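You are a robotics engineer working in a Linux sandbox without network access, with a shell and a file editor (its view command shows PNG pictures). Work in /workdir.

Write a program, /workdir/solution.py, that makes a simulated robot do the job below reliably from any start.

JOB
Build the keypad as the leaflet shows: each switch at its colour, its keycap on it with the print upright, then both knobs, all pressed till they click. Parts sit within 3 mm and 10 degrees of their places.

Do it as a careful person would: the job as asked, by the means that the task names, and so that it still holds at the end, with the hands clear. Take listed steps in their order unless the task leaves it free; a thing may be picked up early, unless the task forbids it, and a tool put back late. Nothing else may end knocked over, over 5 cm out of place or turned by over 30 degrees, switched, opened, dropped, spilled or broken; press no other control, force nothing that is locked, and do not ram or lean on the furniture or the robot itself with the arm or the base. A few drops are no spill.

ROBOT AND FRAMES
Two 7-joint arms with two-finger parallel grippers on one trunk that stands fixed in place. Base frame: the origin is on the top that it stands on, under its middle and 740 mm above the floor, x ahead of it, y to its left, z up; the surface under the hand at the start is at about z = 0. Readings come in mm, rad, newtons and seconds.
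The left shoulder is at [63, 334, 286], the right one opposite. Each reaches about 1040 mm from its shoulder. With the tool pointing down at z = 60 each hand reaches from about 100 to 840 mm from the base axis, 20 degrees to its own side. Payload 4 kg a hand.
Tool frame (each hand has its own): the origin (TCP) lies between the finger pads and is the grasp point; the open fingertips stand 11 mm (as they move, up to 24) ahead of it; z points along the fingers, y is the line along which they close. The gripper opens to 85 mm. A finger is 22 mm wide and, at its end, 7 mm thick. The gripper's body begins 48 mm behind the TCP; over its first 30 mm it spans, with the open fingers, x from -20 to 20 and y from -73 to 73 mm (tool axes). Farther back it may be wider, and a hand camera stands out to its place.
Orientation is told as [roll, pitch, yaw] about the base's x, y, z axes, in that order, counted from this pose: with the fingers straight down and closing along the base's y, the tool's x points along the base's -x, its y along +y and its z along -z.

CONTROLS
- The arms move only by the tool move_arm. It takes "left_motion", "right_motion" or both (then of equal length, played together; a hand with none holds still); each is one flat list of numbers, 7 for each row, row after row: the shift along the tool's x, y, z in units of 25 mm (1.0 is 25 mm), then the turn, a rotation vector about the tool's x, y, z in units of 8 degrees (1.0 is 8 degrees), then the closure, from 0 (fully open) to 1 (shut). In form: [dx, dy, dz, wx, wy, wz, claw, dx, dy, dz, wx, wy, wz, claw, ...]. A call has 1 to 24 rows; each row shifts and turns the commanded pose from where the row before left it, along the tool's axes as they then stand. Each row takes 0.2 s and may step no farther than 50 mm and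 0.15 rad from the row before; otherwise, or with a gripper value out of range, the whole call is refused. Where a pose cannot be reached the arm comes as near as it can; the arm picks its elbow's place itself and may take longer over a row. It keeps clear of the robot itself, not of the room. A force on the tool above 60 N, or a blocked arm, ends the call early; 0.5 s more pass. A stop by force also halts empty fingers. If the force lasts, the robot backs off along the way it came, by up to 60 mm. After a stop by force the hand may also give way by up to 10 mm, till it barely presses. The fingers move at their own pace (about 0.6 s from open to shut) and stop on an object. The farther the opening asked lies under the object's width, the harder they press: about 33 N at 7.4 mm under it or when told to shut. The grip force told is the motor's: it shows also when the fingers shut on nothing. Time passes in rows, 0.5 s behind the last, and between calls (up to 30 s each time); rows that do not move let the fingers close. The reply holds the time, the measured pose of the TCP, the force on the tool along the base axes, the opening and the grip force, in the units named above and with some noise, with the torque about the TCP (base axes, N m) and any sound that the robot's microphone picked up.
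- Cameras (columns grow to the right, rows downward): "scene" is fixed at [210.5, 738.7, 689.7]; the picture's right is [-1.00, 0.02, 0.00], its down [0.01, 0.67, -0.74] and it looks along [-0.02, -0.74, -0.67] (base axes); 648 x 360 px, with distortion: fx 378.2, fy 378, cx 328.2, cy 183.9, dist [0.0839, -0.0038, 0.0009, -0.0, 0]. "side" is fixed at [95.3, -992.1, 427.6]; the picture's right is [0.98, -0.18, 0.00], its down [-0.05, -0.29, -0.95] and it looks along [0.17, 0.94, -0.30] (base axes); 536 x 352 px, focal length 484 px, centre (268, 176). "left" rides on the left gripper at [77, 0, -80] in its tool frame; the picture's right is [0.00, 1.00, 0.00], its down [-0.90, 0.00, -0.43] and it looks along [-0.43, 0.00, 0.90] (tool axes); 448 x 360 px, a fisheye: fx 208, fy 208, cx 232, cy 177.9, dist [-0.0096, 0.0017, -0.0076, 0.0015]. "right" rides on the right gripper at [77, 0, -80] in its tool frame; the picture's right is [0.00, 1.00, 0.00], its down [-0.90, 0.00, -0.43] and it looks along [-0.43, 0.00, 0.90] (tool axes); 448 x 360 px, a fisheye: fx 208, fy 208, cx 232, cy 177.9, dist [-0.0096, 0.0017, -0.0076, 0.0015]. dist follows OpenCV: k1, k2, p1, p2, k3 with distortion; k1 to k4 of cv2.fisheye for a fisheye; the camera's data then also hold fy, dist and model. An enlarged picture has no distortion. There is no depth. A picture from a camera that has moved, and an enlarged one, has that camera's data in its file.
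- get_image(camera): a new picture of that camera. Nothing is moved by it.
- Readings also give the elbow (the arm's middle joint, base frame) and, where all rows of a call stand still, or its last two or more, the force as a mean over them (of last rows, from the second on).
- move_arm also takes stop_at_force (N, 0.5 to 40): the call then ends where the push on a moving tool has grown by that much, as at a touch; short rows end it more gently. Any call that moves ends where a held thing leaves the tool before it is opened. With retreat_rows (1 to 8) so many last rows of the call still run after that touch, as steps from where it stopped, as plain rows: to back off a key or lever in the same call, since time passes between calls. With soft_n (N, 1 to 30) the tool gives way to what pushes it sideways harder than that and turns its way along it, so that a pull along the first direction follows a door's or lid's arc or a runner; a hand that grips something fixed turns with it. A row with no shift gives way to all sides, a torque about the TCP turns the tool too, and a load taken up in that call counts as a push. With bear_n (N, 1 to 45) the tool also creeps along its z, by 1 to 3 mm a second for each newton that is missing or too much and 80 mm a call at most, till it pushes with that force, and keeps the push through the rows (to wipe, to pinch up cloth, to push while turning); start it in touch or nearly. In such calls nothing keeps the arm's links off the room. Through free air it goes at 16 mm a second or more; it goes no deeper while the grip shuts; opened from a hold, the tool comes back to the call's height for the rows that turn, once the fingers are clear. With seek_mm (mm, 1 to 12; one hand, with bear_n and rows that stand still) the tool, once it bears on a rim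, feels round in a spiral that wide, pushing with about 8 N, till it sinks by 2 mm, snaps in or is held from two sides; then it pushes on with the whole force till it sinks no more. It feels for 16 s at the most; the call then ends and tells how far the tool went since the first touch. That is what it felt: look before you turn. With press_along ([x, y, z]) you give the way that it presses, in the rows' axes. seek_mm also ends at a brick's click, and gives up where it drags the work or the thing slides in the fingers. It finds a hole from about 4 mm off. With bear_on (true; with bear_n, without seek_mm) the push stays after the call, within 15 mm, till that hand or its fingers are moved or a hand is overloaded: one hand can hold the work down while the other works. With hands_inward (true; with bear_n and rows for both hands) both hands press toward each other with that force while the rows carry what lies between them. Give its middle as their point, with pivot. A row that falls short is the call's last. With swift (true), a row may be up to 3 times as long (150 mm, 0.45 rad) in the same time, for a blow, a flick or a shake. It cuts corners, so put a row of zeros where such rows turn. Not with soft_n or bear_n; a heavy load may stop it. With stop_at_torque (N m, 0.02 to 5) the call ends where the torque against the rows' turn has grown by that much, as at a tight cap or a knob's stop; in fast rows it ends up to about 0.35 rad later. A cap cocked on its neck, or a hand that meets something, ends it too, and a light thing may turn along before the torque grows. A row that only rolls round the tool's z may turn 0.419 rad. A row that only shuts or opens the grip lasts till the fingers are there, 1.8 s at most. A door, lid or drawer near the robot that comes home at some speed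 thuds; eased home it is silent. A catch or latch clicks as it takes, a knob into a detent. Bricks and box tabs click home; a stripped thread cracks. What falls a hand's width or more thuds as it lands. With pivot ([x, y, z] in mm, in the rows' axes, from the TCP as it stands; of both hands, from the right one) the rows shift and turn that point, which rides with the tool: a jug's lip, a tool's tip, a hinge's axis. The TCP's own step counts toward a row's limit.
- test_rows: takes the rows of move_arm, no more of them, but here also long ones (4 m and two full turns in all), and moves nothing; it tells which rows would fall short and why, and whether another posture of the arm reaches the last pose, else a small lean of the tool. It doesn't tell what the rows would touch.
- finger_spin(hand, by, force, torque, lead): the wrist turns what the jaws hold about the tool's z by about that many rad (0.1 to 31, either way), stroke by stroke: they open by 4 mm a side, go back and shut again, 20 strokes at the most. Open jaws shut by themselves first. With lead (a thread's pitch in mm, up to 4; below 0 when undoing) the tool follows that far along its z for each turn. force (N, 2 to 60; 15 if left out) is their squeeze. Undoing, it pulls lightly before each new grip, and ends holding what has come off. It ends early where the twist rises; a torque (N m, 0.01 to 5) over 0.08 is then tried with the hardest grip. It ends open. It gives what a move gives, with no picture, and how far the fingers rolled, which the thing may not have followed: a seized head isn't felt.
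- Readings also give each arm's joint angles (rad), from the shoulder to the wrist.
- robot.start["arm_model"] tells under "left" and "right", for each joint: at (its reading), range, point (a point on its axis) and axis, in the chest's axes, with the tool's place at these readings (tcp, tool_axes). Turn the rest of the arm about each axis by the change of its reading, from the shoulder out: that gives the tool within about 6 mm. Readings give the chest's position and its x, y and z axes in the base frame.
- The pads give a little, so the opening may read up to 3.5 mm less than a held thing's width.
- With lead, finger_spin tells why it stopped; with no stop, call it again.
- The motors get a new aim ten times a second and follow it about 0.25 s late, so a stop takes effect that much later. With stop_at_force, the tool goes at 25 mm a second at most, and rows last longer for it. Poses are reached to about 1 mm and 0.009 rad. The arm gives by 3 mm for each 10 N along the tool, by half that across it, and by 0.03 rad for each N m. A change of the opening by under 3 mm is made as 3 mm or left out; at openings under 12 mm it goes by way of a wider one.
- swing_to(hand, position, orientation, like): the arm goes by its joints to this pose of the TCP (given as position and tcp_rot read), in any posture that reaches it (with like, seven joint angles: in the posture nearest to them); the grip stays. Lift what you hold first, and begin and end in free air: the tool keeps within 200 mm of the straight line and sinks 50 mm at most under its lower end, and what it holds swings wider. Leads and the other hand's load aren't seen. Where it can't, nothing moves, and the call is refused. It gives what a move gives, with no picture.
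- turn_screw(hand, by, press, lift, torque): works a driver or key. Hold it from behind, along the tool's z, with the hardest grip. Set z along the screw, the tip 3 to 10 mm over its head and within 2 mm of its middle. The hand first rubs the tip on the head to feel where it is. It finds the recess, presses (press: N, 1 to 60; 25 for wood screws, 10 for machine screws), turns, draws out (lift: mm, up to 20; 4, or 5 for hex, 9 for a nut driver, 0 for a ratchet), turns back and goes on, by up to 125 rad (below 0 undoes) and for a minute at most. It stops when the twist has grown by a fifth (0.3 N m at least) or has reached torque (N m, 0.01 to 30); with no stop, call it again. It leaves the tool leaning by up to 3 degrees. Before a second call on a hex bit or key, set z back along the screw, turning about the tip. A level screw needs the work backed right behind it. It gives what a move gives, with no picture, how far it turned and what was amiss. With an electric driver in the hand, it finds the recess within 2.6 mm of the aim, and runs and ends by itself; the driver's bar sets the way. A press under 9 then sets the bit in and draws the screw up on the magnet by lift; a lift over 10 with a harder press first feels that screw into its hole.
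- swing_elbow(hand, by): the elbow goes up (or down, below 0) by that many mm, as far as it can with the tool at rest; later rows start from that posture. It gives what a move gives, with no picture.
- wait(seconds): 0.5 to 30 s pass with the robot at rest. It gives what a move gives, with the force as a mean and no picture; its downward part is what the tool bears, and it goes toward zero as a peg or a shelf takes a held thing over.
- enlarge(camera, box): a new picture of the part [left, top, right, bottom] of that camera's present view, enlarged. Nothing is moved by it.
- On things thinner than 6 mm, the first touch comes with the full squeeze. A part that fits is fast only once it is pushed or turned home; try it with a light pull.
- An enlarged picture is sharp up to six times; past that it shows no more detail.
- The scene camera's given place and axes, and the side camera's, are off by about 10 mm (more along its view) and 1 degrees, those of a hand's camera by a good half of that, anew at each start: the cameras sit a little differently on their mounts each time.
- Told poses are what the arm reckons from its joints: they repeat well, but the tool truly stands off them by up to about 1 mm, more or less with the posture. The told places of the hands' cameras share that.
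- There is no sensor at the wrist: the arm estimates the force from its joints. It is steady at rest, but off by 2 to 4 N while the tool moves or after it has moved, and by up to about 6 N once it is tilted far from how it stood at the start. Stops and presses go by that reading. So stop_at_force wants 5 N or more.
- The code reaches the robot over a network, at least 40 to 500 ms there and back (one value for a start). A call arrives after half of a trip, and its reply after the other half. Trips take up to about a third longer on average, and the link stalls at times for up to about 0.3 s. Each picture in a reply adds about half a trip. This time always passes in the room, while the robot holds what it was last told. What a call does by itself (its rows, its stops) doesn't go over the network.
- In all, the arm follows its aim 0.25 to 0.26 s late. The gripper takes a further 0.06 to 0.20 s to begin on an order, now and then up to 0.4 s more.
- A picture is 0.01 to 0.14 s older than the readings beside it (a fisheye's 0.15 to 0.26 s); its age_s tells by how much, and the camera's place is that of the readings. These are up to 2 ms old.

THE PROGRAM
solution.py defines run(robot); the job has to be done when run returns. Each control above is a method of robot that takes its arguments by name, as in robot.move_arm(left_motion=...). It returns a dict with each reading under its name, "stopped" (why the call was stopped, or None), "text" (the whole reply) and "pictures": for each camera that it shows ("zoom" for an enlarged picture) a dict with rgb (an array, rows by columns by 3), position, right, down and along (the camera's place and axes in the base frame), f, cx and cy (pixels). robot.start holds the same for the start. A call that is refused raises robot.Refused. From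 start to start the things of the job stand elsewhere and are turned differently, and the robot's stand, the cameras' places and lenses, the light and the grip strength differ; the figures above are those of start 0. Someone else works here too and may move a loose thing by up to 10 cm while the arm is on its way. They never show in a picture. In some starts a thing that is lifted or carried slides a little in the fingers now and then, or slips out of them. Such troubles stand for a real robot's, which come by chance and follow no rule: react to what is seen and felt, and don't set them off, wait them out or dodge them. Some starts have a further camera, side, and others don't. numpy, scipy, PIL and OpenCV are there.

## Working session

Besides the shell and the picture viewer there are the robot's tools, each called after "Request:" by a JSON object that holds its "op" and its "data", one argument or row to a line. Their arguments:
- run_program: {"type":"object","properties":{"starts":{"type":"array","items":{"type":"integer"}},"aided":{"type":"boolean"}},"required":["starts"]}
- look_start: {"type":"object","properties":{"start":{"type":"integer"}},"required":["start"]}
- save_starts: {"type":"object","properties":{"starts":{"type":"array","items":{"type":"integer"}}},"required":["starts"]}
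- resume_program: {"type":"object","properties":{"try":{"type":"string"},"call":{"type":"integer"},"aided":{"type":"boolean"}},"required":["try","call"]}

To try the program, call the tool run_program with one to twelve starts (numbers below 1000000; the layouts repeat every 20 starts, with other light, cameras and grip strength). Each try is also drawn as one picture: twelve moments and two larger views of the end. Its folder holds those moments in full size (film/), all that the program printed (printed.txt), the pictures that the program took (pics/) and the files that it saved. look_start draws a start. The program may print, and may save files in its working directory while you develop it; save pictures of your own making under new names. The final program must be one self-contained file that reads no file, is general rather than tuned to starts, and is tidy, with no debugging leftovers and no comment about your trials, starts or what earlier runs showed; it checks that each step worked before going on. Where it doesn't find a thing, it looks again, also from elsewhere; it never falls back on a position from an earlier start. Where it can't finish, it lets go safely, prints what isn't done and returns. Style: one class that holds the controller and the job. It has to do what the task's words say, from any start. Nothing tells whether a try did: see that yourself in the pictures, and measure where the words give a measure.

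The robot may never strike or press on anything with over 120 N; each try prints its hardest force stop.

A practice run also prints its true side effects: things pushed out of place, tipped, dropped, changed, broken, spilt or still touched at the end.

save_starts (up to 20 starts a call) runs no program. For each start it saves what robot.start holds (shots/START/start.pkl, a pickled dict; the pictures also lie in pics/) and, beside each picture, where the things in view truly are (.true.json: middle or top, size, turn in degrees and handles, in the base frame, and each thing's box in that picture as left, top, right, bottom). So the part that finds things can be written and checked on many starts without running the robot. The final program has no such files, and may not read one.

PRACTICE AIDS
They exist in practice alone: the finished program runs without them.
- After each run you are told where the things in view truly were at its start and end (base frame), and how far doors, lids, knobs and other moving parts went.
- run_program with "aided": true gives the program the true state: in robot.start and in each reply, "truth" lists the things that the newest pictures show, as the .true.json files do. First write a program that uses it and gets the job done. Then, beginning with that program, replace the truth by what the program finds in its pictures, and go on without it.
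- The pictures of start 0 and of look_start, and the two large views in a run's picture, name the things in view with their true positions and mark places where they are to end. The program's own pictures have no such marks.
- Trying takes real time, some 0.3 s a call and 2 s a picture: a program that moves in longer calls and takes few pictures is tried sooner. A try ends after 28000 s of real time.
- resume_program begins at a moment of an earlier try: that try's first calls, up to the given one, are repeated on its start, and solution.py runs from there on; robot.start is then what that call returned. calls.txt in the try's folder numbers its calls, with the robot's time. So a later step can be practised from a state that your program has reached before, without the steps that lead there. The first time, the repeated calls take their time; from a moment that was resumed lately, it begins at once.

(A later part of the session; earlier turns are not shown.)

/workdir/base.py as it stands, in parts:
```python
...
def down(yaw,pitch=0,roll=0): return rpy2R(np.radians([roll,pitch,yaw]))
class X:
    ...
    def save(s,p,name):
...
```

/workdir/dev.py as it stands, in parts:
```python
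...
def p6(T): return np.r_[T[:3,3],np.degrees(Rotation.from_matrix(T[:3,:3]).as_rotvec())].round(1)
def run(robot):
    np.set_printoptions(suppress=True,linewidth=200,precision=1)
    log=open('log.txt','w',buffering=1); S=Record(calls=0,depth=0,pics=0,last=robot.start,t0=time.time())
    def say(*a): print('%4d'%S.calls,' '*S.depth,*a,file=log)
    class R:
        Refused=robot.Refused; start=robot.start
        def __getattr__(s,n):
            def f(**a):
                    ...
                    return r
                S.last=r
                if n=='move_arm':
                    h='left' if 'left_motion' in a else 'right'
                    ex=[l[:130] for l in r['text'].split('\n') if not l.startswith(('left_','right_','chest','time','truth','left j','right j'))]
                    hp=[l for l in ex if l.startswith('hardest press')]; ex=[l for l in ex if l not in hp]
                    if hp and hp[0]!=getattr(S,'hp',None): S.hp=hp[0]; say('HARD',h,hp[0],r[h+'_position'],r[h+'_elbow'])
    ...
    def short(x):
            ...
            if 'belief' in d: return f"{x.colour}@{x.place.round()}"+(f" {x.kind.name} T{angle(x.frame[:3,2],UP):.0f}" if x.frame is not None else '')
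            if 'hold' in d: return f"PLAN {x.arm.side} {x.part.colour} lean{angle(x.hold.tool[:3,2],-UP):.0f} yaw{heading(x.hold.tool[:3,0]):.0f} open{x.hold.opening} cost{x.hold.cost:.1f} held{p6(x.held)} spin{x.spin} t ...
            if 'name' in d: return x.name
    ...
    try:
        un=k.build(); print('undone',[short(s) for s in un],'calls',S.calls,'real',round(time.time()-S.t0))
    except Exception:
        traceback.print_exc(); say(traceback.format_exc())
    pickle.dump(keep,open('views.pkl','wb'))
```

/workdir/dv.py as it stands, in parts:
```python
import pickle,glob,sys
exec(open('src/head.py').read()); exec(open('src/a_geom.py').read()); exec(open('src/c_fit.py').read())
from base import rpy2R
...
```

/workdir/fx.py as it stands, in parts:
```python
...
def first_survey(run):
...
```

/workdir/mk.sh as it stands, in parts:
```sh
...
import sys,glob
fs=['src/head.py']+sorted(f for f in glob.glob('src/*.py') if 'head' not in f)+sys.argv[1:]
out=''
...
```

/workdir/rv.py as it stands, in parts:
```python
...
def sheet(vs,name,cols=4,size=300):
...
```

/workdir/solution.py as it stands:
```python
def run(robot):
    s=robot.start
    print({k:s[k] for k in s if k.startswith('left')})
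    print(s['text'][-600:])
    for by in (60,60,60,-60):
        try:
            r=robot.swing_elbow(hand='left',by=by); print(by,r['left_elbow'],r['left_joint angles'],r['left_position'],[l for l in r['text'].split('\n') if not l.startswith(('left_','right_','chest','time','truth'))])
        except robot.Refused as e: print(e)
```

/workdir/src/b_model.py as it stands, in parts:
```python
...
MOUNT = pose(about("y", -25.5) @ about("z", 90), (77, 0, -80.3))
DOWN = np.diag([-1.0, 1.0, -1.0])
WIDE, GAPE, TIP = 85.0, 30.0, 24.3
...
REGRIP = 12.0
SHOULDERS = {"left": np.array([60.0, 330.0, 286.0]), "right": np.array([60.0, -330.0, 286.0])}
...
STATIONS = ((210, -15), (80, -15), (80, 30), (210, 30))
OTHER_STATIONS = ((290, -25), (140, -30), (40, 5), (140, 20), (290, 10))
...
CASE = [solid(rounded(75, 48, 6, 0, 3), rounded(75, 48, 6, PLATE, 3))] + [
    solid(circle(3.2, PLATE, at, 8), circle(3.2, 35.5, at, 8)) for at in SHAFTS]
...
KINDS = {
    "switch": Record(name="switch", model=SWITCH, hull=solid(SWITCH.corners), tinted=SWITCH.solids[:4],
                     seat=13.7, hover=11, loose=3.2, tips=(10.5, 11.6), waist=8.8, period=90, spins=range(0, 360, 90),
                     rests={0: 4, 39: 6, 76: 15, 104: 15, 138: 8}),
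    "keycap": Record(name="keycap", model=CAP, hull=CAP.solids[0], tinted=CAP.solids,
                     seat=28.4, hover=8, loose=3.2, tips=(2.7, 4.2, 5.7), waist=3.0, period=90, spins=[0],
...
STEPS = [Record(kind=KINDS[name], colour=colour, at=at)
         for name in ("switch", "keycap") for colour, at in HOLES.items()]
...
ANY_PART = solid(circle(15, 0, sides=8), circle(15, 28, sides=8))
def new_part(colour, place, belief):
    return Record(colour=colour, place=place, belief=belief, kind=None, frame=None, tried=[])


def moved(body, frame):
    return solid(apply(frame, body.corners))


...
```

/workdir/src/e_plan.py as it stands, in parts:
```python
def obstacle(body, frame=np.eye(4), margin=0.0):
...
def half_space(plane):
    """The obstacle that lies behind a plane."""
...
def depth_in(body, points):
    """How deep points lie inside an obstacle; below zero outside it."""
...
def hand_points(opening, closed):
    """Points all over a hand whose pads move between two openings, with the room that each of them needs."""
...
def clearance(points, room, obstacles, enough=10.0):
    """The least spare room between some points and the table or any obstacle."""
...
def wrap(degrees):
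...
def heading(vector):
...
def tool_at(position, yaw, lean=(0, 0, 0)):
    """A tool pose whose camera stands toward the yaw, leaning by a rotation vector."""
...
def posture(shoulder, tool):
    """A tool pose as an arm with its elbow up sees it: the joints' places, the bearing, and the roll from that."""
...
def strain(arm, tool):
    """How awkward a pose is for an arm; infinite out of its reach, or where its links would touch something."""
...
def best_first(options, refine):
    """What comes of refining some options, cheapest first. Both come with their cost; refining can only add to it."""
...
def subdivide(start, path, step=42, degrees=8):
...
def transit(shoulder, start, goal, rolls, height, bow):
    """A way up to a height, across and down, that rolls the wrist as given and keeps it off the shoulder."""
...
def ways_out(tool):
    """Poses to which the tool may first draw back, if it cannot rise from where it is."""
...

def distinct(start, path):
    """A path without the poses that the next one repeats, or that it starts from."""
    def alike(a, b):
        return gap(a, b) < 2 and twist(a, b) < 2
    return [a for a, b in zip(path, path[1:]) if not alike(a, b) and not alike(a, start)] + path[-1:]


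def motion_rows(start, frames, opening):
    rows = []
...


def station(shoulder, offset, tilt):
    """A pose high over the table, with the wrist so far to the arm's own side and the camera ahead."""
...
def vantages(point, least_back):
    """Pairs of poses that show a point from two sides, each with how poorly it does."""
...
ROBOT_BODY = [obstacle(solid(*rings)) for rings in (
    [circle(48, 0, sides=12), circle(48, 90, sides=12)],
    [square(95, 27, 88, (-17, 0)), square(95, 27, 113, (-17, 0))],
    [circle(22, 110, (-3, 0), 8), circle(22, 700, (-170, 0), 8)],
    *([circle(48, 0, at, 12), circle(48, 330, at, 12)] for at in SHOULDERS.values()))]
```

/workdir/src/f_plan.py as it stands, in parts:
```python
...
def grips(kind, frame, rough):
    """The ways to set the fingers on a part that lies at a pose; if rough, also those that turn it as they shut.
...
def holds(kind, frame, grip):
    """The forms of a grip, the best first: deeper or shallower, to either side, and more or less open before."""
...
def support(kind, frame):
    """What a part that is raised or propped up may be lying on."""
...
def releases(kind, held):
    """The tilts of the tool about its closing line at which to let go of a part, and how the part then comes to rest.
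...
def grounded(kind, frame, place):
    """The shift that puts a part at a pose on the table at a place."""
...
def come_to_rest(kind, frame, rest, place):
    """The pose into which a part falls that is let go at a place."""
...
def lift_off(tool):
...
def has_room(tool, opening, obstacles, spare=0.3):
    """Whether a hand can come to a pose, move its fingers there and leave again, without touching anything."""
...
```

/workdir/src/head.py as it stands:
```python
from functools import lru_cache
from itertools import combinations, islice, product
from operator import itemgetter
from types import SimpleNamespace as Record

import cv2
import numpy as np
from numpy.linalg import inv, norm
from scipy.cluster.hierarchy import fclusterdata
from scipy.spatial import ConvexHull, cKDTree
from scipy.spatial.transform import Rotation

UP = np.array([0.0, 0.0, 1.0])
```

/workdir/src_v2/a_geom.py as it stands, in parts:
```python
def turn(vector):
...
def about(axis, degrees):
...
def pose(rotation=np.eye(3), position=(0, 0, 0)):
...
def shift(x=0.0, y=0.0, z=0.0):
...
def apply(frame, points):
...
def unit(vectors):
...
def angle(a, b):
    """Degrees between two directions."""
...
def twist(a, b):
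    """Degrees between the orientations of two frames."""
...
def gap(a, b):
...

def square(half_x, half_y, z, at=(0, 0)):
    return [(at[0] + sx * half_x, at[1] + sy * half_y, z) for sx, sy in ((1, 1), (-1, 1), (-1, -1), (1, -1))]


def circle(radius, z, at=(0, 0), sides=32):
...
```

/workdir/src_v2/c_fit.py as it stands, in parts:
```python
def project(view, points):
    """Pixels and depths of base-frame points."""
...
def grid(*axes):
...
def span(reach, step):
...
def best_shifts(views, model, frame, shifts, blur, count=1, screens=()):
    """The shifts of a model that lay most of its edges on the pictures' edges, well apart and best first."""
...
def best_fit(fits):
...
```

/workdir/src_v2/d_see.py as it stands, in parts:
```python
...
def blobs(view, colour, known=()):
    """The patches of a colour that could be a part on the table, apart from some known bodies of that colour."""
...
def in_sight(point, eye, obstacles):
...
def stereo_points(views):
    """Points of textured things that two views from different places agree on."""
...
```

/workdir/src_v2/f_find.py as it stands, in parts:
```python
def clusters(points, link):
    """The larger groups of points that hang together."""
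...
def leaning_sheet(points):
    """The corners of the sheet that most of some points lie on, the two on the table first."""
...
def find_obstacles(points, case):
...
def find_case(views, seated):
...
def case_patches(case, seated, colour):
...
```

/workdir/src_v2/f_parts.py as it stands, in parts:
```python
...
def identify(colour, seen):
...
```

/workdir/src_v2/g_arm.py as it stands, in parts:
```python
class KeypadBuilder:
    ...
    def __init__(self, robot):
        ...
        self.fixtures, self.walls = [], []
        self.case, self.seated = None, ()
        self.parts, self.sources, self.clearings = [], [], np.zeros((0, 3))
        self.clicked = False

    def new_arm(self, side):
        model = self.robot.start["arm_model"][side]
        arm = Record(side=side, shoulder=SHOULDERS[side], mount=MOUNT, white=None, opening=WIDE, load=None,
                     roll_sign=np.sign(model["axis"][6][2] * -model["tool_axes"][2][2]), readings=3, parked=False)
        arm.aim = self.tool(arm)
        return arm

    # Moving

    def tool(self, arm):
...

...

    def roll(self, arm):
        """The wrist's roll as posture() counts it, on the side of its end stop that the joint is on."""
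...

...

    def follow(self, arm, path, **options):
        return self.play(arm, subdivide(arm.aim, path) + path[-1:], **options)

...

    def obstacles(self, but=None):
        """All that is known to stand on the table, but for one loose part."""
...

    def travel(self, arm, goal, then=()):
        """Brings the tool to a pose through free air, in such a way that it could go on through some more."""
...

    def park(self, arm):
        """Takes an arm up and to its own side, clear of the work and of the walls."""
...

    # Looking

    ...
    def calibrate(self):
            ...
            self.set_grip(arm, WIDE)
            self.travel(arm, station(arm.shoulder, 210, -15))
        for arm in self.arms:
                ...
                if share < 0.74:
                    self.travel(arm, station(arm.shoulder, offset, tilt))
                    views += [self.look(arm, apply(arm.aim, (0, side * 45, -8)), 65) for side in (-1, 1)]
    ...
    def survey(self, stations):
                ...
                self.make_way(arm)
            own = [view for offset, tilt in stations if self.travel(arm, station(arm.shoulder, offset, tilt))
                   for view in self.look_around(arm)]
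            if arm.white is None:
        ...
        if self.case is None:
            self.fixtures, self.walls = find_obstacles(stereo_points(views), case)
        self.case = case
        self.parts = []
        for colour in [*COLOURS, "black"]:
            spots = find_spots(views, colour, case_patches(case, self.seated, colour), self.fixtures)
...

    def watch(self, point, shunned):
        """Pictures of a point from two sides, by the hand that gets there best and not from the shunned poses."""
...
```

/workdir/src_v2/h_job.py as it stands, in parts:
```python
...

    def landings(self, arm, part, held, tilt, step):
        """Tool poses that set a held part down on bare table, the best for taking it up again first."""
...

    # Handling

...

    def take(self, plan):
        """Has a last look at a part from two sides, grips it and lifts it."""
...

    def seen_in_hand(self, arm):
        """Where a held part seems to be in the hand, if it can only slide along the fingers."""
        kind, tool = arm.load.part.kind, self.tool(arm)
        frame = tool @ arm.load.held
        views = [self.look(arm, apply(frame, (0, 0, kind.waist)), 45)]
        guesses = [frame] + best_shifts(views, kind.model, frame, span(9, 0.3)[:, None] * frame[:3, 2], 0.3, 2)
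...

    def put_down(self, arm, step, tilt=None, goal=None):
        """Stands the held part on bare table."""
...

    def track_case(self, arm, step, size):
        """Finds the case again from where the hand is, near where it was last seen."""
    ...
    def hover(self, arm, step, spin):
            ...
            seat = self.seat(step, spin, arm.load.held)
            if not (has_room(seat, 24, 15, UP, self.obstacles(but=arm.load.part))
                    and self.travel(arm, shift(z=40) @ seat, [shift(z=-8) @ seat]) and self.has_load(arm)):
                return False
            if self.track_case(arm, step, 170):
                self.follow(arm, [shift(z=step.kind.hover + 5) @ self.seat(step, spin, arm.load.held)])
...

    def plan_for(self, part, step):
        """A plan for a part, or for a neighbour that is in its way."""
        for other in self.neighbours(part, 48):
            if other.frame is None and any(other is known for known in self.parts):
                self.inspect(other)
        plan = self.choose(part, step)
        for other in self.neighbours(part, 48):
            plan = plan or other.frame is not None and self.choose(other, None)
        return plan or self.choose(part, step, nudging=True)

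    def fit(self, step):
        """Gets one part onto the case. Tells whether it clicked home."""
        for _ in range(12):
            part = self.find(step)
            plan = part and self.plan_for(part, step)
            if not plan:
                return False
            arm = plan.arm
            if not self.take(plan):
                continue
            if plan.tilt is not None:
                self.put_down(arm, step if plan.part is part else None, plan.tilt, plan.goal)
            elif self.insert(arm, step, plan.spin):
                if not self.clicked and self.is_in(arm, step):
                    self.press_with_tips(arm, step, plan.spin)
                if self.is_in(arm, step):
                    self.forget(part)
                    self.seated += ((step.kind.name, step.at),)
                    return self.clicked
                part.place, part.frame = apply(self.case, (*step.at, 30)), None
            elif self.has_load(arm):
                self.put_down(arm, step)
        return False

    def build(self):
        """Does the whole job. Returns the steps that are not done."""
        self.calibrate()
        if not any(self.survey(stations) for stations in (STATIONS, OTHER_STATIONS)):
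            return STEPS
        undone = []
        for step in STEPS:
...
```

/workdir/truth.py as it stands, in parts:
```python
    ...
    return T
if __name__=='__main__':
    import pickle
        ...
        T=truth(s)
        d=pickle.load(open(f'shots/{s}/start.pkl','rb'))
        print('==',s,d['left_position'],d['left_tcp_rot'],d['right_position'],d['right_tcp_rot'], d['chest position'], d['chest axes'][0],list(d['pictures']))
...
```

```bash
cd /workdir && python - <<'P'
def sub(s,a,b,n=1):
    assert s.count(a)>=1,a
    return s.replace(a,b)
def cut(s,a,b,new):
    i=s.index(a); j=s.index(b,i) if b else len(s)
    return s[:i]+new+s[j:]
s=open('src/e_plan.py').read()
s=cut(s,'def distinct(','def motion_rows','''def distinct(start, path):
    """A path without the poses that the next one repeats, or that it starts from."""
    return [a for a, b in zip(path, path[1:]) if not alike(a, b, 2, 2) and not alike(a, start, 2, 2)] + path[-1:]


''')
open('src/e_plan.py','w').write(s)
s=open('src/a_geom.py').read()
s=sub(s,'def square(','''def alike(a, b, distance, degrees):
    return gap(a, b) < distance and twist(a, b) < degrees


def square(''')
open('src/a_geom.py','w').write(s)
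s=open('src/b_model.py').read()
s=sub(s,'kind=None, frame=None, tried=[])','kind=None, frame=None, tried=[], landed=[])')
open('src/b_model.py','w').write(s)
s=open('src/head.py').read()
s=sub(s,'import combinations','import chain, combinations')
open('src/head.py','w').write(s)

s=open('src/g_arm.py').read()
s=sub(s,'''        self.parts, self.sources, self.clearings = [], [], np.zeros((0, 3))
''','''        self.parts, self.sources, self.duds = [], [], []
        self.clearings = np.zeros((0, 3))
''')
s=cut(s,'    def new_arm','    # Moving','''    def new_arm(self, side):
        model = self.robot.start["arm_model"][side]
        signs = np.sign([model["axis"][0][2], model["axis"][6][2] * -model["tool_axes"][2][2]])
        arm = Record(side=side, shoulder=SHOULDERS[side], bearing_sign=signs[0], roll_sign=signs[1], bounds=[],
                     mount=MOUNT, white=None, opening=WIDE, load=None, readings=3, parked=False)
        arm.aim = self.tool(arm)
        return arm

''')
s=cut(s,'    def roll(','    def follow','''    def joints(self, arm):
        return self.state[arm.side + "_joint angles"]

    def roll(self, arm):
        """The wrist's roll as posture() counts it, on the side of its end stop that the joint is on."""
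        joint = arm.roll_sign * np.degrees(self.joints(arm)[6])
        return joint + wrap(posture(arm.shoulder, arm.aim).roll - joint)

    def mind_elbow(self, arm):
        """Raises an elbow that has swung out toward a wall. Tells how many rows may run till the next check."""
        def room(point):
            return min((wall @ [*point, 1] for wall in self.walls), default=1000) - 25

        if room(self.state[arm.side + "_elbow"]) < min(70, room(posture(arm.shoulder, arm.aim).elbow) - 40):
            self.state = self.robot.swing_elbow(hand=arm.side, by=70)
        return int(np.clip(room(self.state[arm.side + "_elbow"]) / 25, 1, 24))

    def play(self, arm, frames, **options):
        """Runs the tool through closely spaced poses. Tells whether it came to the last one."""
        arm.parked = False
        while frames:
            count = 24 if alike(arm.aim, frames[-1], 45, 5) else self.mind_elbow(arm)
            batch, frames = frames[:count], frames[count:]
            rows = motion_rows(arm.aim, batch, arm.opening)
            self.state = self.robot.move_arm(**{arm.side + "_motion": rows}, **options)
            arm.aim, reached = batch[-1], self.tool(arm)
            self.clicked |= "snap" in self.state["text"]
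            if self.state["stopped"] or "short" in self.state["text"]:
                arm.aim, arm.readings = reached, 1
                return False
        if not alike(arm.aim, reached, 3, 2):
            return False
        arm.readings += 1
        error = inv(arm.aim) @ reached
        gain = max(1 / arm.readings, 0.25)
        arm.aim = arm.aim @ pose(turn(gain * Rotation.from_matrix(error[:3, :3]).as_rotvec()), gain * error[:3, 3])
        return True

''')
s=cut(s,'    def obstacles(','    def travel','''    def obstacles(self, but=()):
        """All that is known to stand on the table, but for some loose parts."""
        bodies = ROBOT_BODY + self.fixtures + [half_space(wall) for wall in self.walls]
        if self.case is not None:
            bodies += [obstacle(body, self.case) for body in CASE]
            bodies += [obstacle(KINDS[name].hull, self.case @ shift(*at, KINDS[name].seat)) for name, at in self.seated]
        for part in self.parts:
            if not among(part, but):
                bodies.append(obstacle(ANY_PART, shift(*part.place[:2])) if part.frame is None
                              else obstacle(part.kind.hull, part.frame))
        return bodies

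    def routes(self, arm, start, roll, goal, load=None):
        """Ways between two poses that touch nothing, the most direct first, each with the roll at its end."""
        points, room = hand_points(*[GAPE if load or arm.opening <= GAPE else arm.opening] * 2)
        if load:
            cargo = apply(load.held, load.part.kind.hull.corners)
            points, room = np.vstack([points, cargo]), np.r_[room, np.zeros(len(cargo))]
        obstacles = self.obstacles(but=[load and load.part])
        spares = [min(clearance(apply(end, points), room, obstacles) - 1, 8) for end in (start, goal)]

        def is_free(first, path):
            return all(strain(arm, frame) < np.inf for frame in path[:-1]) and all(
                clearance(apply(frame, points), room, obstacles)
                >= min([8] + [spare + gap(frame, end) / 25 for spare, end in zip(spares, (start, goal))])
                for frame in subdivide(first, path, 15, 12))

        final = posture(arm.shoulder, goal).roll
        if alike(start, goal, 130, 20) and is_free(start, [goal]):
            yield [goal], roll + wrap(final - roll)
        out, back = (next((way for way in ways_out(end) if is_free(end, [way, shift(z=120) @ way])), end)
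                     for end in (start, goal))
        roll += wrap(posture(arm.shoulder, out).roll - roll)
        inward = unit([280, 0, 0] - (start[:3, 3] + goal[:3, 3]) / 2 * [1, 1, 0])
        for final in [final] + [final - np.copysign(360, final)] * int(abs(final) > 120):
            rolls = roll, final + wrap(posture(arm.shoulder, back).roll - final)
            paths = (distinct(start, [out, *transit(arm.shoulder, out, back, rolls, height, inward * bow), back, goal])
                     for height, bow in product((90, 150, 240, 350), (0, 90)))
            yield from islice(((path, final) for path in paths if is_free(start, path)), 3)

''')
s=cut(s,'    def park(','    # Looking','''    def is_twisted(self, arm, limit):
        joints = self.joints(arm)
        return abs(joints[2]) > limit or abs(joints[4]) > 2 or joints[5] < 0

    def go_high(self, arm, offset, tilt):
        """Brings the hand to a station, and there the joints back to the plain posture if they have drifted from it."""
        if not self.travel(arm, station(arm.shoulder, offset, tilt)):
            return False
        if self.is_twisted(arm, 0.4):
            joints, plain = self.joints(arm), posture(arm.shoulder, arm.aim)
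            like = [arm.bearing_sign * np.radians(plain.bearing), 0, 0, joints[3], 0, abs(joints[5]),
                    arm.roll_sign * np.radians(plain.roll)]
            with suppress(self.robot.Refused):
                self.state = self.robot.swing_to(hand=arm.side, position=list(self.state[arm.side + "_position"]),
                                                 orientation=list(self.state[arm.side + "_tcp_rot"]),
                                                 like=[float(value) for value in like])
                arm.aim, arm.readings = self.tool(arm), 1
        return True

    def park(self, arm):
        """Takes an arm up and to its own side, clear of the work and of the walls."""
        for offset in (440, 380, 320, 260):
            if not arm.parked and all(wall @ station(arm.shoulder, offset, 0)[:, 3] > 130 for wall in self.walls):
                arm.parked = self.go_high(arm, offset, 0)

    def make_way(self, arm):
        for other in self.arms:
            if other is not arm or self.is_twisted(arm, 1.5):
                self.park(other)

''')
s=sub(s,'self.travel(arm, station(arm.shoulder, 210, -15))','self.go_high(arm, 210, -15)')
s=sub(s,'''                    self.travel(arm, station(arm.shoulder, offset, tilt))''','''                    self.go_high(arm, offset, tilt)''')
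s=sub(s,'if self.travel(arm, station(arm.shoulder, offset, tilt))\n                   for view','if self.go_high(arm, offset, tilt)\n                   for view')
s=sub(s,'''find_obstacles(stereo_points(views), case)
''','''find_obstacles(stereo_points(views), case)
            for arm in self.arms:
                arm.bounds = self.fixtures + [half_space(wall) for wall in self.walls]
''')
s=cut(s,'    def watch(',None,'''    def watch(self, point, shunned, least_back):
        """Pictures of a point from two sides, by the hand that gets there best and not from the shunned poses."""
        obstacles, refused = self.obstacles(), []
        options = [(cost + (strain(arm, first) + strain(arm, second)) / 2 + norm(arm.shoulder - point) / 300
                    + (1.5 if arm.parked else twist(first, arm.aim) / 200) + gap(first, self.case) / 150
                    + 5 * sum(twist(first, tool) < 50 for tool in shunned), arm, first, second)
                   for cost, (first, second) in vantages(point, least_back) if cost < 8 for arm in self.arms]
        for cost, arm, first, second in sorted(options, key=itemgetter(0)):
            if cost == np.inf or len(refused) > 16:
                break
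            if (not any(other is arm and alike(first, tool, 50, 12) for other, tool in refused)
                    and all(self.can_see_from(tool, point, obstacles) for tool in (first, second))):
                self.make_way(arm)
                self.set_grip(arm, GAPE)
                if self.travel(arm, first, then=[second]):
                    views = [self.look(arm, point, 75)]
                    if self.travel(arm, second):
                        shunned.append(first)
                        return views + [self.look(arm, point, 75)]
                refused.append((arm, first))
        return []

    def inspect(self, part):
        """Finds out what a part is and how it lies. Forgets it if it is not there, or is something else."""
        shunned, sureness = [], None
        back = 90 if part.kind is None and norm(part.place - self.case[:3, 3]) > 380 else 0
        for _ in range(3):
            known = case_patches(self.case, self.seated, part.colour)
            seen = [min(blobs(view, part.colour, known), key=lambda blob: norm(blob.place - part.place), default=None)
                    for view in self.watch(part.place, shunned, back)]
            if not any(seen):
                break
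            if all(blob and blob.whole for blob in seen):
                kind, frame, sureness = identify(part.colour, seen)
                margin = 1
                if kind.name == "keycap" and angle(frame[:3, 2], UP) < 62:
                    frame, margin = print_upright([blob.view for blob in seen], frame)
                if sureness < 0.35:
                    break
                if sureness > 0.6 and margin > 0.12:
                    part.kind, part.frame, part.place = kind, frame, apply(frame, (0, 0, kind.waist))
                    self.forget(*[other for other in self.neighbours(part, 12) if other.colour == part.colour])
                    return True
                back *= sureness < 0.5
            part.place = next(blob for blob in seen if blob).place
        if sureness is not None:
            self.duds.append(part)
        self.forget(part)
        return False

    def forget(self, *parts):
        self.parts = [part for part in self.parts if not among(part, parts)]

    def is_dud(self, part):
        return any(dud.colour == part.colour and norm(dud.place - part.place) < 15 for dud in self.duds)

    def doubt(self, part, step):
        """Ranks the spots that may be a step's part: like parts tend to lie together, and not far from the case."""
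        if part.kind is step.kind:
            return 0
        apart = np.mean([norm(place - part.place) for kind, place in self.sources if kind is step.kind] or [0])
        return 2 - part.belief + (apart + norm(part.place - self.case[:3, 3])) / 400

    def find(self, step):
        """The loose part for a step, freshly looked at. If it is not where it was, the table is looked over anew."""
        for stations in (None, STATIONS, OTHER_STATIONS):
            if stations and not self.survey(stations):
                continue
            likely = [part for part in self.parts if part.colour == step.colour and among(part.kind, [None, step.kind])
                      and (stations is OTHER_STATIONS or part.kind or not self.is_dud(part))]
            for part in sorted(likely, key=lambda part: self.doubt(part, step)):
                if among(part, self.parts):
                    found = self.inspect(part)
                    if found and part.kind is step.kind:
                        return part
                    if not (found or stations):
                        break
        return None
''')
open('src/g_arm.py','w').write(s)
s=open('src/head.py').read()
s='from contextlib import suppress\n'+s
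open('src/head.py','w').write(s)
s=open('src/b_model.py').read()
s=sub(s,'def moved(','''def among(thing, things):
    return any(thing is other for other in things)


def moved(''')
open('src/b_model.py','w').write(s)

s=open('src/h_job.py').read()
s=cut(s,'    def landings(','    # Handling','''    def effort(self, arm, tool, part):
        """How awkward a pose is for an arm; the more so if it has come to nothing with this part before."""
        return strain(arm, tool) + REGRIP * sum(other is arm and alike(tool, old, 20, 25) for other, old in part.tried)

    def new_task(self, part, step):
        """What planning for a part needs: all that is in its way, and where each arm could set it down."""
        obstacles = self.obstacles(but=[part])
        room, elbow_room = (np.min([-depth_in(body, self.clearings + 10 * UP) for body in bodies], axis=0)
                            for bodies in (obstacles, ROBOT_BODY + self.fixtures))
        places = {arm.side: [] for arm in self.arms}
        for arm in self.arms:
            options = [(strain(arm, tool_at(place + 30 * UP, heading(place - arm.shoulder))) / 2 + 30 / near + 100 / far
                        + norm(place - part.place) / 600 + 1.5 * sum(norm(place - old) < 30 for old in part.landed), place)
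                       for place, near, far in zip(self.clearings, room, elbow_room) if near > 22]
            for cost, place in sorted(options, key=itemgetter(0)):
                if len(places[arm.side]) < 8 and all(norm(place - other) > 60 for _, other in places[arm.side]):
                    places[arm.side].append((cost, place))
        return Record(part=part, step=step, obstacles=obstacles, places=places, outlooks={})

    def outlook(self, task, frame):
        """What it would cost to go on with a part from a pose."""
        key = tuple((frame[:3] + 0.013).round(1).ravel())
        if task.step and key not in task.outlooks:
            task.outlooks[key] = next(self.plans(task, frame, task.obstacles, False), [4 * REGRIP])[0]
        return task.outlooks.get(key, 0)

    def landings(self, task, arm, held, release):
        """Tool poses that set a held part down on bare table, with their costs; the best for going on first."""
        kind = task.part.kind

        def standing(yaw, place):
            tool = tool_at(place, yaw) @ pose(about("y", release.tilt))
            return grounded(kind, tool @ held, place) @ tool

        def refine(tool, place):
            if has_room(tool, GAPE, task.obstacles):
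                outlook = self.outlook(task, come_to_rest(kind, tool @ held, release.rest, place))
                yield max(outlook - release.work, 0), tool

        options = []
        if has_room(standing(0, np.zeros(3)), GAPE, []):
            for (cost, place), yaw in product(task.places[arm.side], range(0, 360, 30)):
                tool = standing(yaw, place)
                options.append((cost + self.effort(arm, tool, task.part), (tool, place)))
        return best_first(options, refine)

    def plans(self, task, frame, obstacles, in_full):
        """Ways to take a part at a pose and put it in, or else to set it down more handily; the cheapest first.

        Unless in full, only the plain grips are tried, and it is left open where the part would be set down.
        """
        part, step = task.part, task.step

        def goals(arm, hold, spin, release):
            if release:
                return list(islice(self.landings(task, arm, hold.held, release), 2)) if in_full else [(2, None)]
            seat = self.seat(step, spin, hold.held)
            return [(0, seat)] if hold.seats and has_room(seat, 24, task.obstacles) else []

        def refine(arm, grip, spin, release):
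            grip.holds = grip.holds or holds(part.kind, frame, grip)
            for hold in grip.holds:
                if hold.free is None:
                    hold.free = has_room(hold.tool, hold.opening, obstacles)
                ends = hold.free and goals(arm, hold, spin, release)
                if ends:
                    return [(hold.cost + cost, Record(arm=arm, part=part, hold=hold, held=hold.held, spin=spin, goal=goal))
                            for cost, goal in ends]
            return []

        options = []
        for grip, arm in product(grips(part.kind, frame, in_full), self.arms):
            cost, held = grip.cost + self.effort(arm, grip.tool, part) + 1.5 * arm.parked, inv(grip.tool) @ grip.settled
            if cost < np.inf:
                for spin in part.kind.spins if step and grip.seats else ():
                    seat = self.seat(step, spin, held)
                    options.append((cost + self.effort(arm, seat, part) + twist(grip.tool, seat) / 200,
                                    (arm, grip, spin, None)))
                options += [(cost + REGRIP - 2 + release.cost, (arm, grip, None, release))
                            for release in releases(part.kind, held)]
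        return best_first(options, refine)

    def rehearse(self, plan):
        """Whether the arm can go through a plan from where it is. If not, notes the pose that it cannot come to."""
        arm, tool = plan.arm, plan.hold.tool
        self.make_way(arm)
        self.set_grip(arm, min(arm.opening, GAPE))
        lifted, over, missed = lift_off(tool), shift(z=40) @ plan.goal, tool
        for there, roll in islice(self.routes(arm, arm.aim, self.roll(arm), tool @ shift(z=-22)), 3):
            if self.in_reach(arm, there + [tool]):
                if any(self.in_reach(arm, there + [tool] + lifted + onward + [shift(z=-8) @ plan.goal])
                       for onward, _ in islice(self.routes(arm, lifted[-1], roll, over, plan), 3)):
                    return True
                missed = plan.goal
                break
        plan.part.tried.append((arm, missed))
        return False

    def choose(self, part, step, brushing=False):
        """The best plan for a part that an arm can go through. If brushing, the fingers may touch other loose parts."""
        obstacles = self.obstacles(but=self.parts if brushing else [part]) + [support(part.kind, part.frame)]
        before = len(part.tried)
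        for _, plan in islice(self.plans(self.new_task(part, step), part.frame, obstacles, True), 200):
            missed = part.tried[before:]
            if len(missed) > 20:
                break
            if not any(arm is plan.arm and alike(tool, end, 15, 8)
                       for arm, tool in missed for end in (plan.hold.tool, plan.goal)) and self.rehearse(plan):
                return plan
        return None

''')
s=cut(s,'    def take(','    def seen_in_hand','''    def last_look(self, plan):
        """Brings the fingers near a part, looking at it from two sides on the way. Tells how it truly lies."""
        arm, part, kind, tool = plan.arm, plan.part, plan.part.kind, plan.hold.tool
        before, obstacles, views = tool @ shift(z=-22), self.obstacles(), []
        for aside in ((-70, 0, -45), (-40, 50, -45), (-40, -50, -45), (0, 0, -60)):
            glance = before @ shift(*aside)
            if self.can_see_from(glance, part.place, obstacles) and self.travel(arm, glance, [before, tool]):
                views.append(self.look(arm, part.place, 50))
                break
        if not self.travel(arm, before, [tool]):
            return None
        views.append(self.look(arm, part.place, 45))
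        views = [view for view in views if in_sight(part.place, view.eye, ROBOT_BODY)]
        if not views:
            return part.frame
        guesses = [part.frame] + best_shifts(views, kind.model, part.frame, grid(*[span(3, 0.6)] * 3), 0.5)
        frame, sureness = best_fit(fit_part(views, part.colour, kind, guess, 4) for guess in guesses)
        return frame if sureness > 0.6 and fit_part(views[-1:], part.colour, kind, frame, 1)[1] > 0.55 else None

    def take(self, plan):
        """Grips a part and lifts it. Tells whether the hand has it."""
        arm, part, kind, held = plan.arm, plan.part, plan.part.kind, plan.held.copy()
        self.set_grip(arm, plan.hold.opening)
        frame = self.last_look(plan)
        if frame is None:
            part.tried.append((arm, plan.hold.tool))
            return False
        tool = frame @ inv(part.frame) @ plan.hold.tool
        self.follow(arm, [tool @ shift(z=-15)])
        if self.feel(arm, tool) < 2.5:
            self.set_grip(arm, 0)
        if arm.opening or not -5 < self.width(arm) - np.ptp(apply(held, kind.model.corners)[:, 1]) < 6:
            part.tried.append((arm, tool))
            self.set_grip(arm, plan.hold.opening)
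            self.follow(arm, [tool @ shift(z=-25)])
            return False
        waist = apply(held, (0, 0, kind.waist))
        held[:3, 3] += (apply(inv(self.tool(arm)) @ tool, waist) - waist) * [1, 0, 1]
        arm.load = Record(part=part, held=held, width=self.width(arm))
        self.sources.append((kind, part.place))
        if plan.spin is not None:
            arm.load.seen = self.seen_in_hand(arm)
        self.follow(arm, lift_off(arm.aim))
        return self.has_load(arm)

''')
s=sub(s,"frame = tool @ arm.load.held\n","frame = tool @ pose(DOWN, arm.load.held[:3, 3])\n")
s=cut(s,'    def put_down(','    def track_case','''    def put_down(self, arm, step, planned=()):
        """Stands the held part on bare table."""
        part, held = arm.load.part, arm.load.held
        task = self.new_task(part, step)
        others = best_first([(release.cost, [release]) for release in releases(part.kind, held)],
                            lambda release: islice(self.landings(task, arm, held, release), 12))
        for tool in chain(planned, (tool for _, tool in others)):
            there = self.travel(arm, shift(z=40) @ tool, [tool]) and self.follow(arm, [shift(z=20) @ tool])
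            if not self.has_load(arm):
                return
            if there:
                if self.feel(arm, shift(z=-0.8) @ tool) < 9:
                    break
                self.rise(arm, 25)
                self.clearings = self.clearings[norm(self.clearings - (tool @ held)[:3, 3], axis=1) > 25]
        else:
            self.feel(arm, shift(z=TIP - arm.aim[2, 3]) @ arm.aim)
        part.place, part.frame = apply(self.tool(arm) @ held, (0, 0, part.kind.waist)), None
        part.landed.append(part.place)
        self.let_go(arm)

''')
s=sub(s,'''            if not (has_room(seat, 24, 15, UP, self.obstacles(but=arm.load.part))
                    and self.travel(arm, shift(z=40) @ seat, [shift(z=-8) @ seat]) and self.has_load(arm)):
                return False
''','''            there = (has_room(seat, 24, self.obstacles(but=[arm.load.part]))
                     and self.travel(arm, shift(z=40) @ seat, [shift(z=-8) @ seat]))
            if not self.has_load(arm):
                return False
            if not there:
                arm.load.part.tried.append((arm, seat))
                return False
''')
s=cut(s,'    def plan_for(',None,'''    def plan_for(self, part, step):
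        """A plan for a part, or for a neighbour that is in its way."""
        for other in self.neighbours(part, 48):
            if other.frame is None and among(other, self.parts):
                self.inspect(other)
        plan = self.choose(part, step)
        for other in self.neighbours(part, 48):
            plan = plan or other.frame is not None and self.choose(other, None)
        return plan or self.choose(part, step, brushing=True)

    def fit(self, step):
        """Gets one part onto the case. Tells whether it is on its seat."""
        for _ in range(16):
            part = self.find(step)
            plan = part and self.plan_for(part, step)
            if not plan:
                return False
            arm = plan.arm
            if not self.take(plan):
                continue
            if plan.spin is None:
                self.put_down(arm, step if plan.part is part else None, [plan.goal])
            elif self.insert(arm, step, plan.spin):
                if not self.clicked and self.is_in(arm, step):
                    self.press_with_tips(arm, step, plan.spin)
                if self.is_in(arm, step):
                    self.forget(part)
                    self.seated += ((step.kind.name, step.at),)
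                    self.done += [step] * self.clicked
                    return True
                part.place, part.frame = apply(self.case, (*step.at, 30)), None
            elif self.has_load(arm):
                self.put_down(arm, step)
        return False

    def park_both(self):
        for arm in self.arms:
            self.park(arm)

    def build(self):
        """Does the whole job. What fails is tried again from the parked arms, at once and before the next stage."""
        self.calibrate()
        if not any(self.survey(stations) for stations in (STATIONS, OTHER_STATIONS)):
            return
        for kind in KINDS.values():
            missed = []
            for step in STEPS:
                ready = kind.name != "keycap" or ("switch", step.at) in self.seated
                if step.kind is kind and ready and not self.fit(step):
                    self.park_both()
                    missed += [] if self.fit(step) else [step]
            for step in missed:
                self.fit(step)
        self.park_both()
''')
open('src/h_job.py','w').write(s)
s=open('src/g_arm.py').read()
s=sub(s,'self.case, self.seated = None, ()','self.case, self.seated, self.done = None, (), []')
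open('src/g_arm.py','w').write(s)

s=open('dev.py').read()
s=sub(s," tilt{x.tilt and round(x.tilt)} goal{x.goal[:3,3].round()}"," goal{x.goal[:3,3].round()} gl{angle(x.goal[:3,2],-UP):.0f} T{angle((x.goal@x.held)[:3,2],UP):.0f}")
s=sub(s,"un=k.build();","k.build(); un=[s for s in STEPS if not among(s,k.done)];")
s=sub(s,"                S.last=r\n","""                S.last=r
                if n in('swing_to','swing_elbow'): h=a['hand']; say('SW',n,h,np.round(q0[h],2),'->',np.round(r[h+'_joint angles'],2),r[h+'_elbow'],r['stopped'])
                for h in q0: q0[h]=r[h+'_joint angles']
                if n=='move_arm': h='left' if 'left_motion' in a else 'right'; J.append((S.calls,h=='left',*r[h+'_position'],*r[h+'_elbow'],*q0[h]))
""")
s=sub(s,"    class R:","    q0={h:robot.start[h+'_joint angles'] for h in SHOULDERS}; J=[]\n    class R:")
s=sub(s,"    pickle.dump(keep","    np.save('joints.npy',np.array(J)); print('cpu',round(time.process_time()))\n    pickle.dump(keep")
s=sub(s,"'left_','right_','chest','time','truth','left j','right j'))]\n","'left_','right_','chest','time','truth','left j','right j','stops so far'))]\n")
open('dev.py','w').write(s)
open('final.py','w').write('''def run(robot):
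    builder = KeypadBuilder(robot)
    builder.build()
    for step in STEPS:
        if not among(step, builder.done):
            print(f"Not done: the {step.colour} {step.kind.name} is not clicked home.")
''')
P
./mk.sh dev.py && python -c "import solution" && python -m pyflakes solution.py 2>/dev/null | head
```

```text
(no output)
```

```bash
cd /workdir && cat > pl.py <<'P'
import sys,pickle,time,os
import numpy as np
import solution as S
from solution import *
from truth import truth
np.set_printoptions(suppress=True,linewidth=200,precision=1)
def scene(run):
    c=f'v/scene_{run}.pkl'
    if not os.path.exists(c):
        import fx
        V=fx.first_survey(run); case,_=fx.find_case(V,()); F,W=fx.find_obstacles(fx.stereo_points(V),case)
        places=grid(np.arange(150,560,15),span(300,15),[0]); pickle.dump((case,F,W,places[fx.bare_places(V,places,30)]),open(c,'wb'))
    return pickle.load(open(c,'rb'))
class Fake:
    class Refused(Exception): pass
def builder(run):
    s=int(run.split('start')[1])%20; r=Fake(); r.start=pickle.load(open(f'shots/{s}/start.pkl','rb')); k=KeypadBuilder(r)
    k.case,k.fixtures,k.walls,k.clearings=scene(run)
    for a in k.arms: a.bounds=k.fixtures+[half_space(w) for w in k.walls]; a.aim=station(a.shoulder,210,0); a.opening=GAPE
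    k.in_reach=lambda arm,path: all(strain(arm,f)<np.inf for f in path)
    k.make_way=lambda arm:None; k.set_grip=lambda a,o:None; k.roll=lambda a:posture(a.shoulder,a.aim).roll
    k.s=s; return k
def solve(k,part,step,quiet=False):
    ev=[]; t=time.process_time()
    for n in range(6):
        p=k.choose(part,step)
        if not p: ev.append('NONE'); break
        e=f"{p.arm.side[0].upper()}{angle(p.hold.tool[:3,2],-UP):.0f}/{p.hold.cost:.0f}"
        if p.spin is not None: ev.append(e+'>in'); break
        f=p.goal@p.held; T=angle(f[:3,2],UP); rest=min(part.kind.rests,key=lambda r:abs(r-T)); pl=apply(f,(0,0,part.kind.waist))*[1,1,0]
        part.frame=come_to_rest(part.kind,f,rest,pl); part.place=apply(part.frame,(0,0,part.kind.waist)); part.landed.append(part.place)
        ev.append(e+f">{angle(p.goal[:3,2],-UP):.0f}s{strain(p.arm,p.goal):.0f}T{T:.0f}")
    return ev,time.process_time()-t
def put(k,step,xy,rest,yaw,spin=0):
    part=new_part(step.colour,None,1); part.kind=step.kind; f=pose(about('z',yaw)@about('y',rest)@about('z',spin))
    part.frame=grounded(step.kind,f,np.array([*xy,0.]))@f; part.place=apply(part.frame,(0,0,step.kind.waist)); k.parts=[part]
    k.seated=tuple((s.kind.name,s.at) for s in STEPS[:[s is step for s in STEPS].index(True)]); return part
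if __name__=='__main__':
    rng=np.random.default_rng(int(sys.argv[1])); N=int(sys.argv[2])
    for run in sys.argv[3:]:
        k=builder(run)
        for i in range(N):
            step=STEPS[rng.integers(18)]; rest=rng.choice(list(step.kind.rests))
            while 1:
                xy=k.case[:2,3]+rng.normal(0,130,2); k.parts=[]
                if xy[0]>-20 and min(-depth_in(b,np.array([[*xy,8]]))[0] for b in k.obstacles())>11: break
            part=put(k,step,xy,rest,rng.uniform(0,360),90*rng.integers(4))
            ev,t=solve(k,part,step); print(run[4:],step.colour,step.kind.name,xy.round(),rest,' '.join(ev),'%.0fs'%t,flush=True)
P
(timeout 550 python pl.py 0 7 012_start{0,1,2} > v/p1.txt 2>&1 &) ; timeout 550 python pl.py 1 7 012_start{5,12,17} > v/p2.txt 2>&1; sleep 20; cat v/p1.txt v/p2.txt
```

```text
start0 pink keycap [227. 186.] 100 R45/2>38s1T17 R0/0>in 4s
start0 orange keycap [ 18. -79.] 100 L45/2>38s1T17 L0/0>in 2s
start0 red switch [233. 152.] 76 R15/0>22s0T39 L39/0>in 8s
start0 yellow switch [225. 134.] 0 R0/0>in 0s
start0 red keycap [ 60. -43.] 180 L30/1>48s2T102 L45/2>38s1T17 L0/0>in 9s
start0 teal keycap [95. -1.] 180 R30/3>24s0T174 R30/1>48s2T102 L45/2>38s1T17 L0/0>in 23s
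start0 orange keycap [ 16. 213.] 100 R30/4>52s2T18 R0/0>in 6s
start1 purple switch [387. 368.] 104 L30/0>34s1T40 R39/0>in 8s
start1 pink switch [218. -33.] 104 L30/0>34s1T40 R39/0>in 9s
start1 red keycap [ 76. -18.] 180 L30/1>48s2T102 L30/4>52s2T18 R0/1>in 13s
start1 green keycap [338. 306.] 100 L60/2>30s1T10 R0/0>in 2s
start1 orange switch [221. 265.] 76 R15/0>22s0T39 R39/0>in 8s
start1 green switch [207. 371.] 76 L30/0>6s0T40 R39/0>in 6s
start1 black knob [139. 394.] 0 R15/0>12s0T3 R0/0>in 3s
start2 teal switch [167.  80.] 104 L15/1>50s2T39 R39/0>in 4s
start5 red keycap [589.  38.] 100 L15/3>60s3T25 L0/0>in 2s
start5 blue switch [412.  71.] 138 L60/2>38s1T40 R39/0>in 5s
start5 orange switch [486.  66.] 0 L0/0>in 0s
start5 purple keycap [ 444. -106.] 0 L0/0>in 0s
start5 red switch [446. 163.] 104 L30/0>34s1T40 R39/0>in 5s
start5 black knob [ 757. -149.] 0 R15/0>12s0T3 R0/0>in 2s
start5 purple switch [566.  81.] 104 L15/1>50s2T39 R39/0>in 10s
start12 red keycap [164. -47.] 100 L15/3>60s3T25 R0/0>in 5s
start12 purple keycap [27. 99.] 0 R0/0>in 0s
start12 blue keycap [227. 228.] 0 R0/0>in 0s
start12 pink keycap [245.  47.] 0 R0/1>in 0s
start12 pink keycap [147. -50.] 180 L30/1>48s2T102 L45/2>38s1T17 R0/0>in 14s
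start12 black knob [185. -16.] 0 R0/0>in 0s
start12 blue switch [181. 211.] 76 R15/0>22s0T39 R39/0>in 10s
start17 black knob [166. 205.] 0 R0/0>in 0s
start17 teal keycap [78. 93.] 100 R0/0>0s0T100 R45/2>38s1T17 R0/0>in 10s
start17 teal switch [ 296. -104.] 39 R39/0>in 0s
start17 orange switch [188. 108.] 104 R15/1>50s2T39 R39/0>in 1s
start17 red switch [385. 141.] 104 L30/0>34s1T40 R39/0>in 4s
start17 teal switch [275. -78.] 76 L15/0>22s0T39 R39/0>in 6s
start17 yellow switch [383.  91.] 76 L15/0>22s0T39 R39/0>in 10s
```

```bash
cd /workdir && sleep 100; tail -n +15 v/p1.txt; pgrep -f pl.py; cat > pl2.py <<'P'
from pl import *
import cProfile,pstats
k=builder('012_start2'); step=STEPS[0]
for xy,rest,yaw in (((406,132),104,0),((406,132),104,45),((406,132),104,90),((406,132),104,180)):
    part=put(k,step,xy,rest,yaw); print(xy,yaw,solve(k,part,step),flush=True)
part=put(k,step,(300,0),76,30)
cProfile.run('print(solve(k,part,step))','v/prof'); pstats.Stats('v/prof').sort_stats('cumtime').print_stats(22)
P
timeout 400 python pl2.py 2>&1 | cut -c1-150 | grep -v "^$"
```

```text
start2 teal switch [167.  80.] 104 L15/1>50s2T39 R39/0>in 4s
start2 black knob [385. 123.] 0 R0/0>in 0s
start2 pink keycap [121. 254.] 0 R15/2>10s0T5 R0/0>in 3s
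start2 black knob [42. 39.] 90 L60/1>0s0T90 R30/0>38s1T22 R0/0>in 15s
start2 yellow switch [195.  82.] 138 R60/2>38s1T40 R39/0>in 2s
start2 black knob [297. -71.] 180 L30/0>54s2T96 R30/0>38s1T22 R0/0>in 38s
start2 black knob [118. 406.] 180 R45/2>38s1T97 R30/0>38s1T22 R0/0>in 21s
(406, 132) 0 (['NONE'], 0.8273055990000001)
(406, 132) 45 (['NONE'], 0.573480049)
(406, 132) 90 (['NONE'], 0.5682826200000002)
(406, 132) 180 (['NONE'], 0.561204563)
(['R15/0>22s0T39', 'R39/0>in'], 9.505377801)
Fri Jan  1 07:15:45 2027    v/prof
         7380176 function calls (7374044 primitive calls) in 9.533 seconds
   Ordered by: cumulative time
   List reduced from 236 to 22 due to restriction <22>
   ncalls  tottime  percall  cumtime  percall filename:lineno(function)
        1    0.000    0.000    9.533    9.533 {built-in method builtins.exec}
        1    0.000    0.000    9.533    9.533 <string>:1(<module>)
        1    0.000    0.000    9.533    9.533 /workdir/pl.py:23(solve)
        2    0.001    0.001    9.532    4.766 /workdir/solution.py:1387(choose)
    427/4    0.013    0.000    9.037    2.259 /workdir/solution.py:584(best_first)
  3885/25    0.017    0.000    9.036    0.361 /workdir/solution.py:1348(refine)
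  1873/26    0.002    0.000    8.997    0.346 /workdir/solution.py:1342(goals)
     1560    0.004    0.000    8.752    0.006 /workdir/solution.py:1323(refine)
      685    0.041    0.000    7.409    0.011 /workdir/solution.py:1308(outlook)
      184    0.076    0.000    4.620    0.025 /workdir/solution.py:1335(plans)
     6288    0.032    0.000    3.651    0.001 /workdir/solution.py:962(has_room)
     6704    0.004    0.000    3.551    0.001 {built-in method builtins.all}
    19264    0.015    0.000    3.484    0.000 /workdir/solution.py:965(<genexpr>)
    13166    1.080    0.000    3.341    0.000 /workdir/solution.py:525(clearance)
      190    0.000    0.000    2.977    0.016 {built-in method builtins.next}
    10074    1.123    0.000    2.469    0.000 /workdir/solution.py:927(releases)
   569170    2.183    0.000    2.183    0.000 {method 'reduce' of 'numpy.ufunc' objects}
    19743    0.254    0.000    1.646    0.000 /workdir/solution.py:569(strain)
    18264    0.026    0.000    1.548    0.000 /workdir/solution.py:1289(effort)
   241794    0.089    0.000    0.964    0.000 {method 'max' of 'numpy.ndarray' objects}
```

```bash
cd /workdir && cat > t5.py <<'P'
from fx import *
ims=[]
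for run in ('012_start2','012_start1','012_start12','012_start17'):
    V=first_survey(run); case,_=find_case(V,()); pts=stereo_points(V); F,W=find_obstacles(pts,case)
    p=pts[(pts[:,2]>70)&(pts[:,2]<420)]; p=p[cKDTree(p).query_ball_point(p,32,return_length=True)>3]
    for g in clusters(p,85):
        sh=leaning_sheet(g)
        if sh is not None: print(run,len(g),sh.round().tolist(),'lean',angle(sh[2]-sh[0],UP).round(1))
    b=F[0]; xs=np.arange(300,700,1.); print('  front at y=132,z=0,10,50',[xs[np.argmax(np.max([depth_in(b,grid(xs,[132],[z])) for b in F],0)>0)] for z in (1,10,50)])
v=[v for v in views('012_start2',292,299)]; 
for w in v:
    w.im=w.rgb[:,:,::-1].copy()
    for x in (410,420,430,440,450):
        for q in project(w,grid([x],np.arange(60,200,2),[0]))[0]: cv2.circle(w.im,tuple(q.astype(int)),1,(0,255,0),-1)
sheet(v,'s',len(v),448)
P
python t5.py
```

```text
012_start2 33 [[430.0, -351.0, 0.0], [434.0, -539.0, 0.0], [545.0, -348.0, 190.0], [549.0, -537.0, 190.0]] lean 31.2
012_start2 130 [[415.0, 415.0, 0.0], [411.0, 41.0, 0.0], [567.0, 413.0, 259.0], [563.0, 39.0, 259.0]] lean 30.4
  front at y=132,z=0,10,50 [np.float64(402.0), np.float64(406.0), np.float64(430.0)]
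012_start1 382 [[513.0, 415.0, 0.0], [511.0, -49.0, 0.0], [681.0, 414.0, 287.0], [679.0, -50.0, 287.0]] lean 30.4
012_start1 144 [[530.0, -345.0, 0.0], [529.0, -671.0, 0.0], [700.0, -345.0, 282.0], [699.0, -671.0, 282.0]] lean 31.0
  front at y=132,z=0,10,50 [np.float64(502.0), np.float64(506.0), np.float64(530.0)]
012_start12 95 [[477.0, 349.0, 0.0], [474.0, 193.0, 0.0], [644.0, 345.0, 284.0], [641.0, 190.0, 284.0]] lean 30.4
012_start12 101 [[474.0, 177.0, 0.0], [467.0, -101.0, 0.0], [624.0, 173.0, 258.0], [616.0, -105.0, 258.0]] lean 30.0
  front at y=132,z=0,10,50 [np.float64(463.0), np.float64(467.0), np.float64(491.0)]
012_start17 63 [[538.0, -446.0, 0.0], [544.0, -664.0, 0.0], [699.0, -441.0, 285.0], [706.0, -659.0, 285.0]] lean 29.5
012_start17 39 [[470.0, 325.0, 0.0], [451.0, 188.0, 0.0], [652.0, 299.0, 290.0], [632.0, 162.0, 290.0]] lean 32.2
012_start17 100 [[462.0, 157.0, 0.0], [426.0, -109.0, 0.0], [608.0, 137.0, 261.0], [573.0, -129.0, 261.0]] lean 29.6
  front at y=132,z=0,10,50 [np.float64(449.0), np.float64(453.0), np.float64(476.0)]
```

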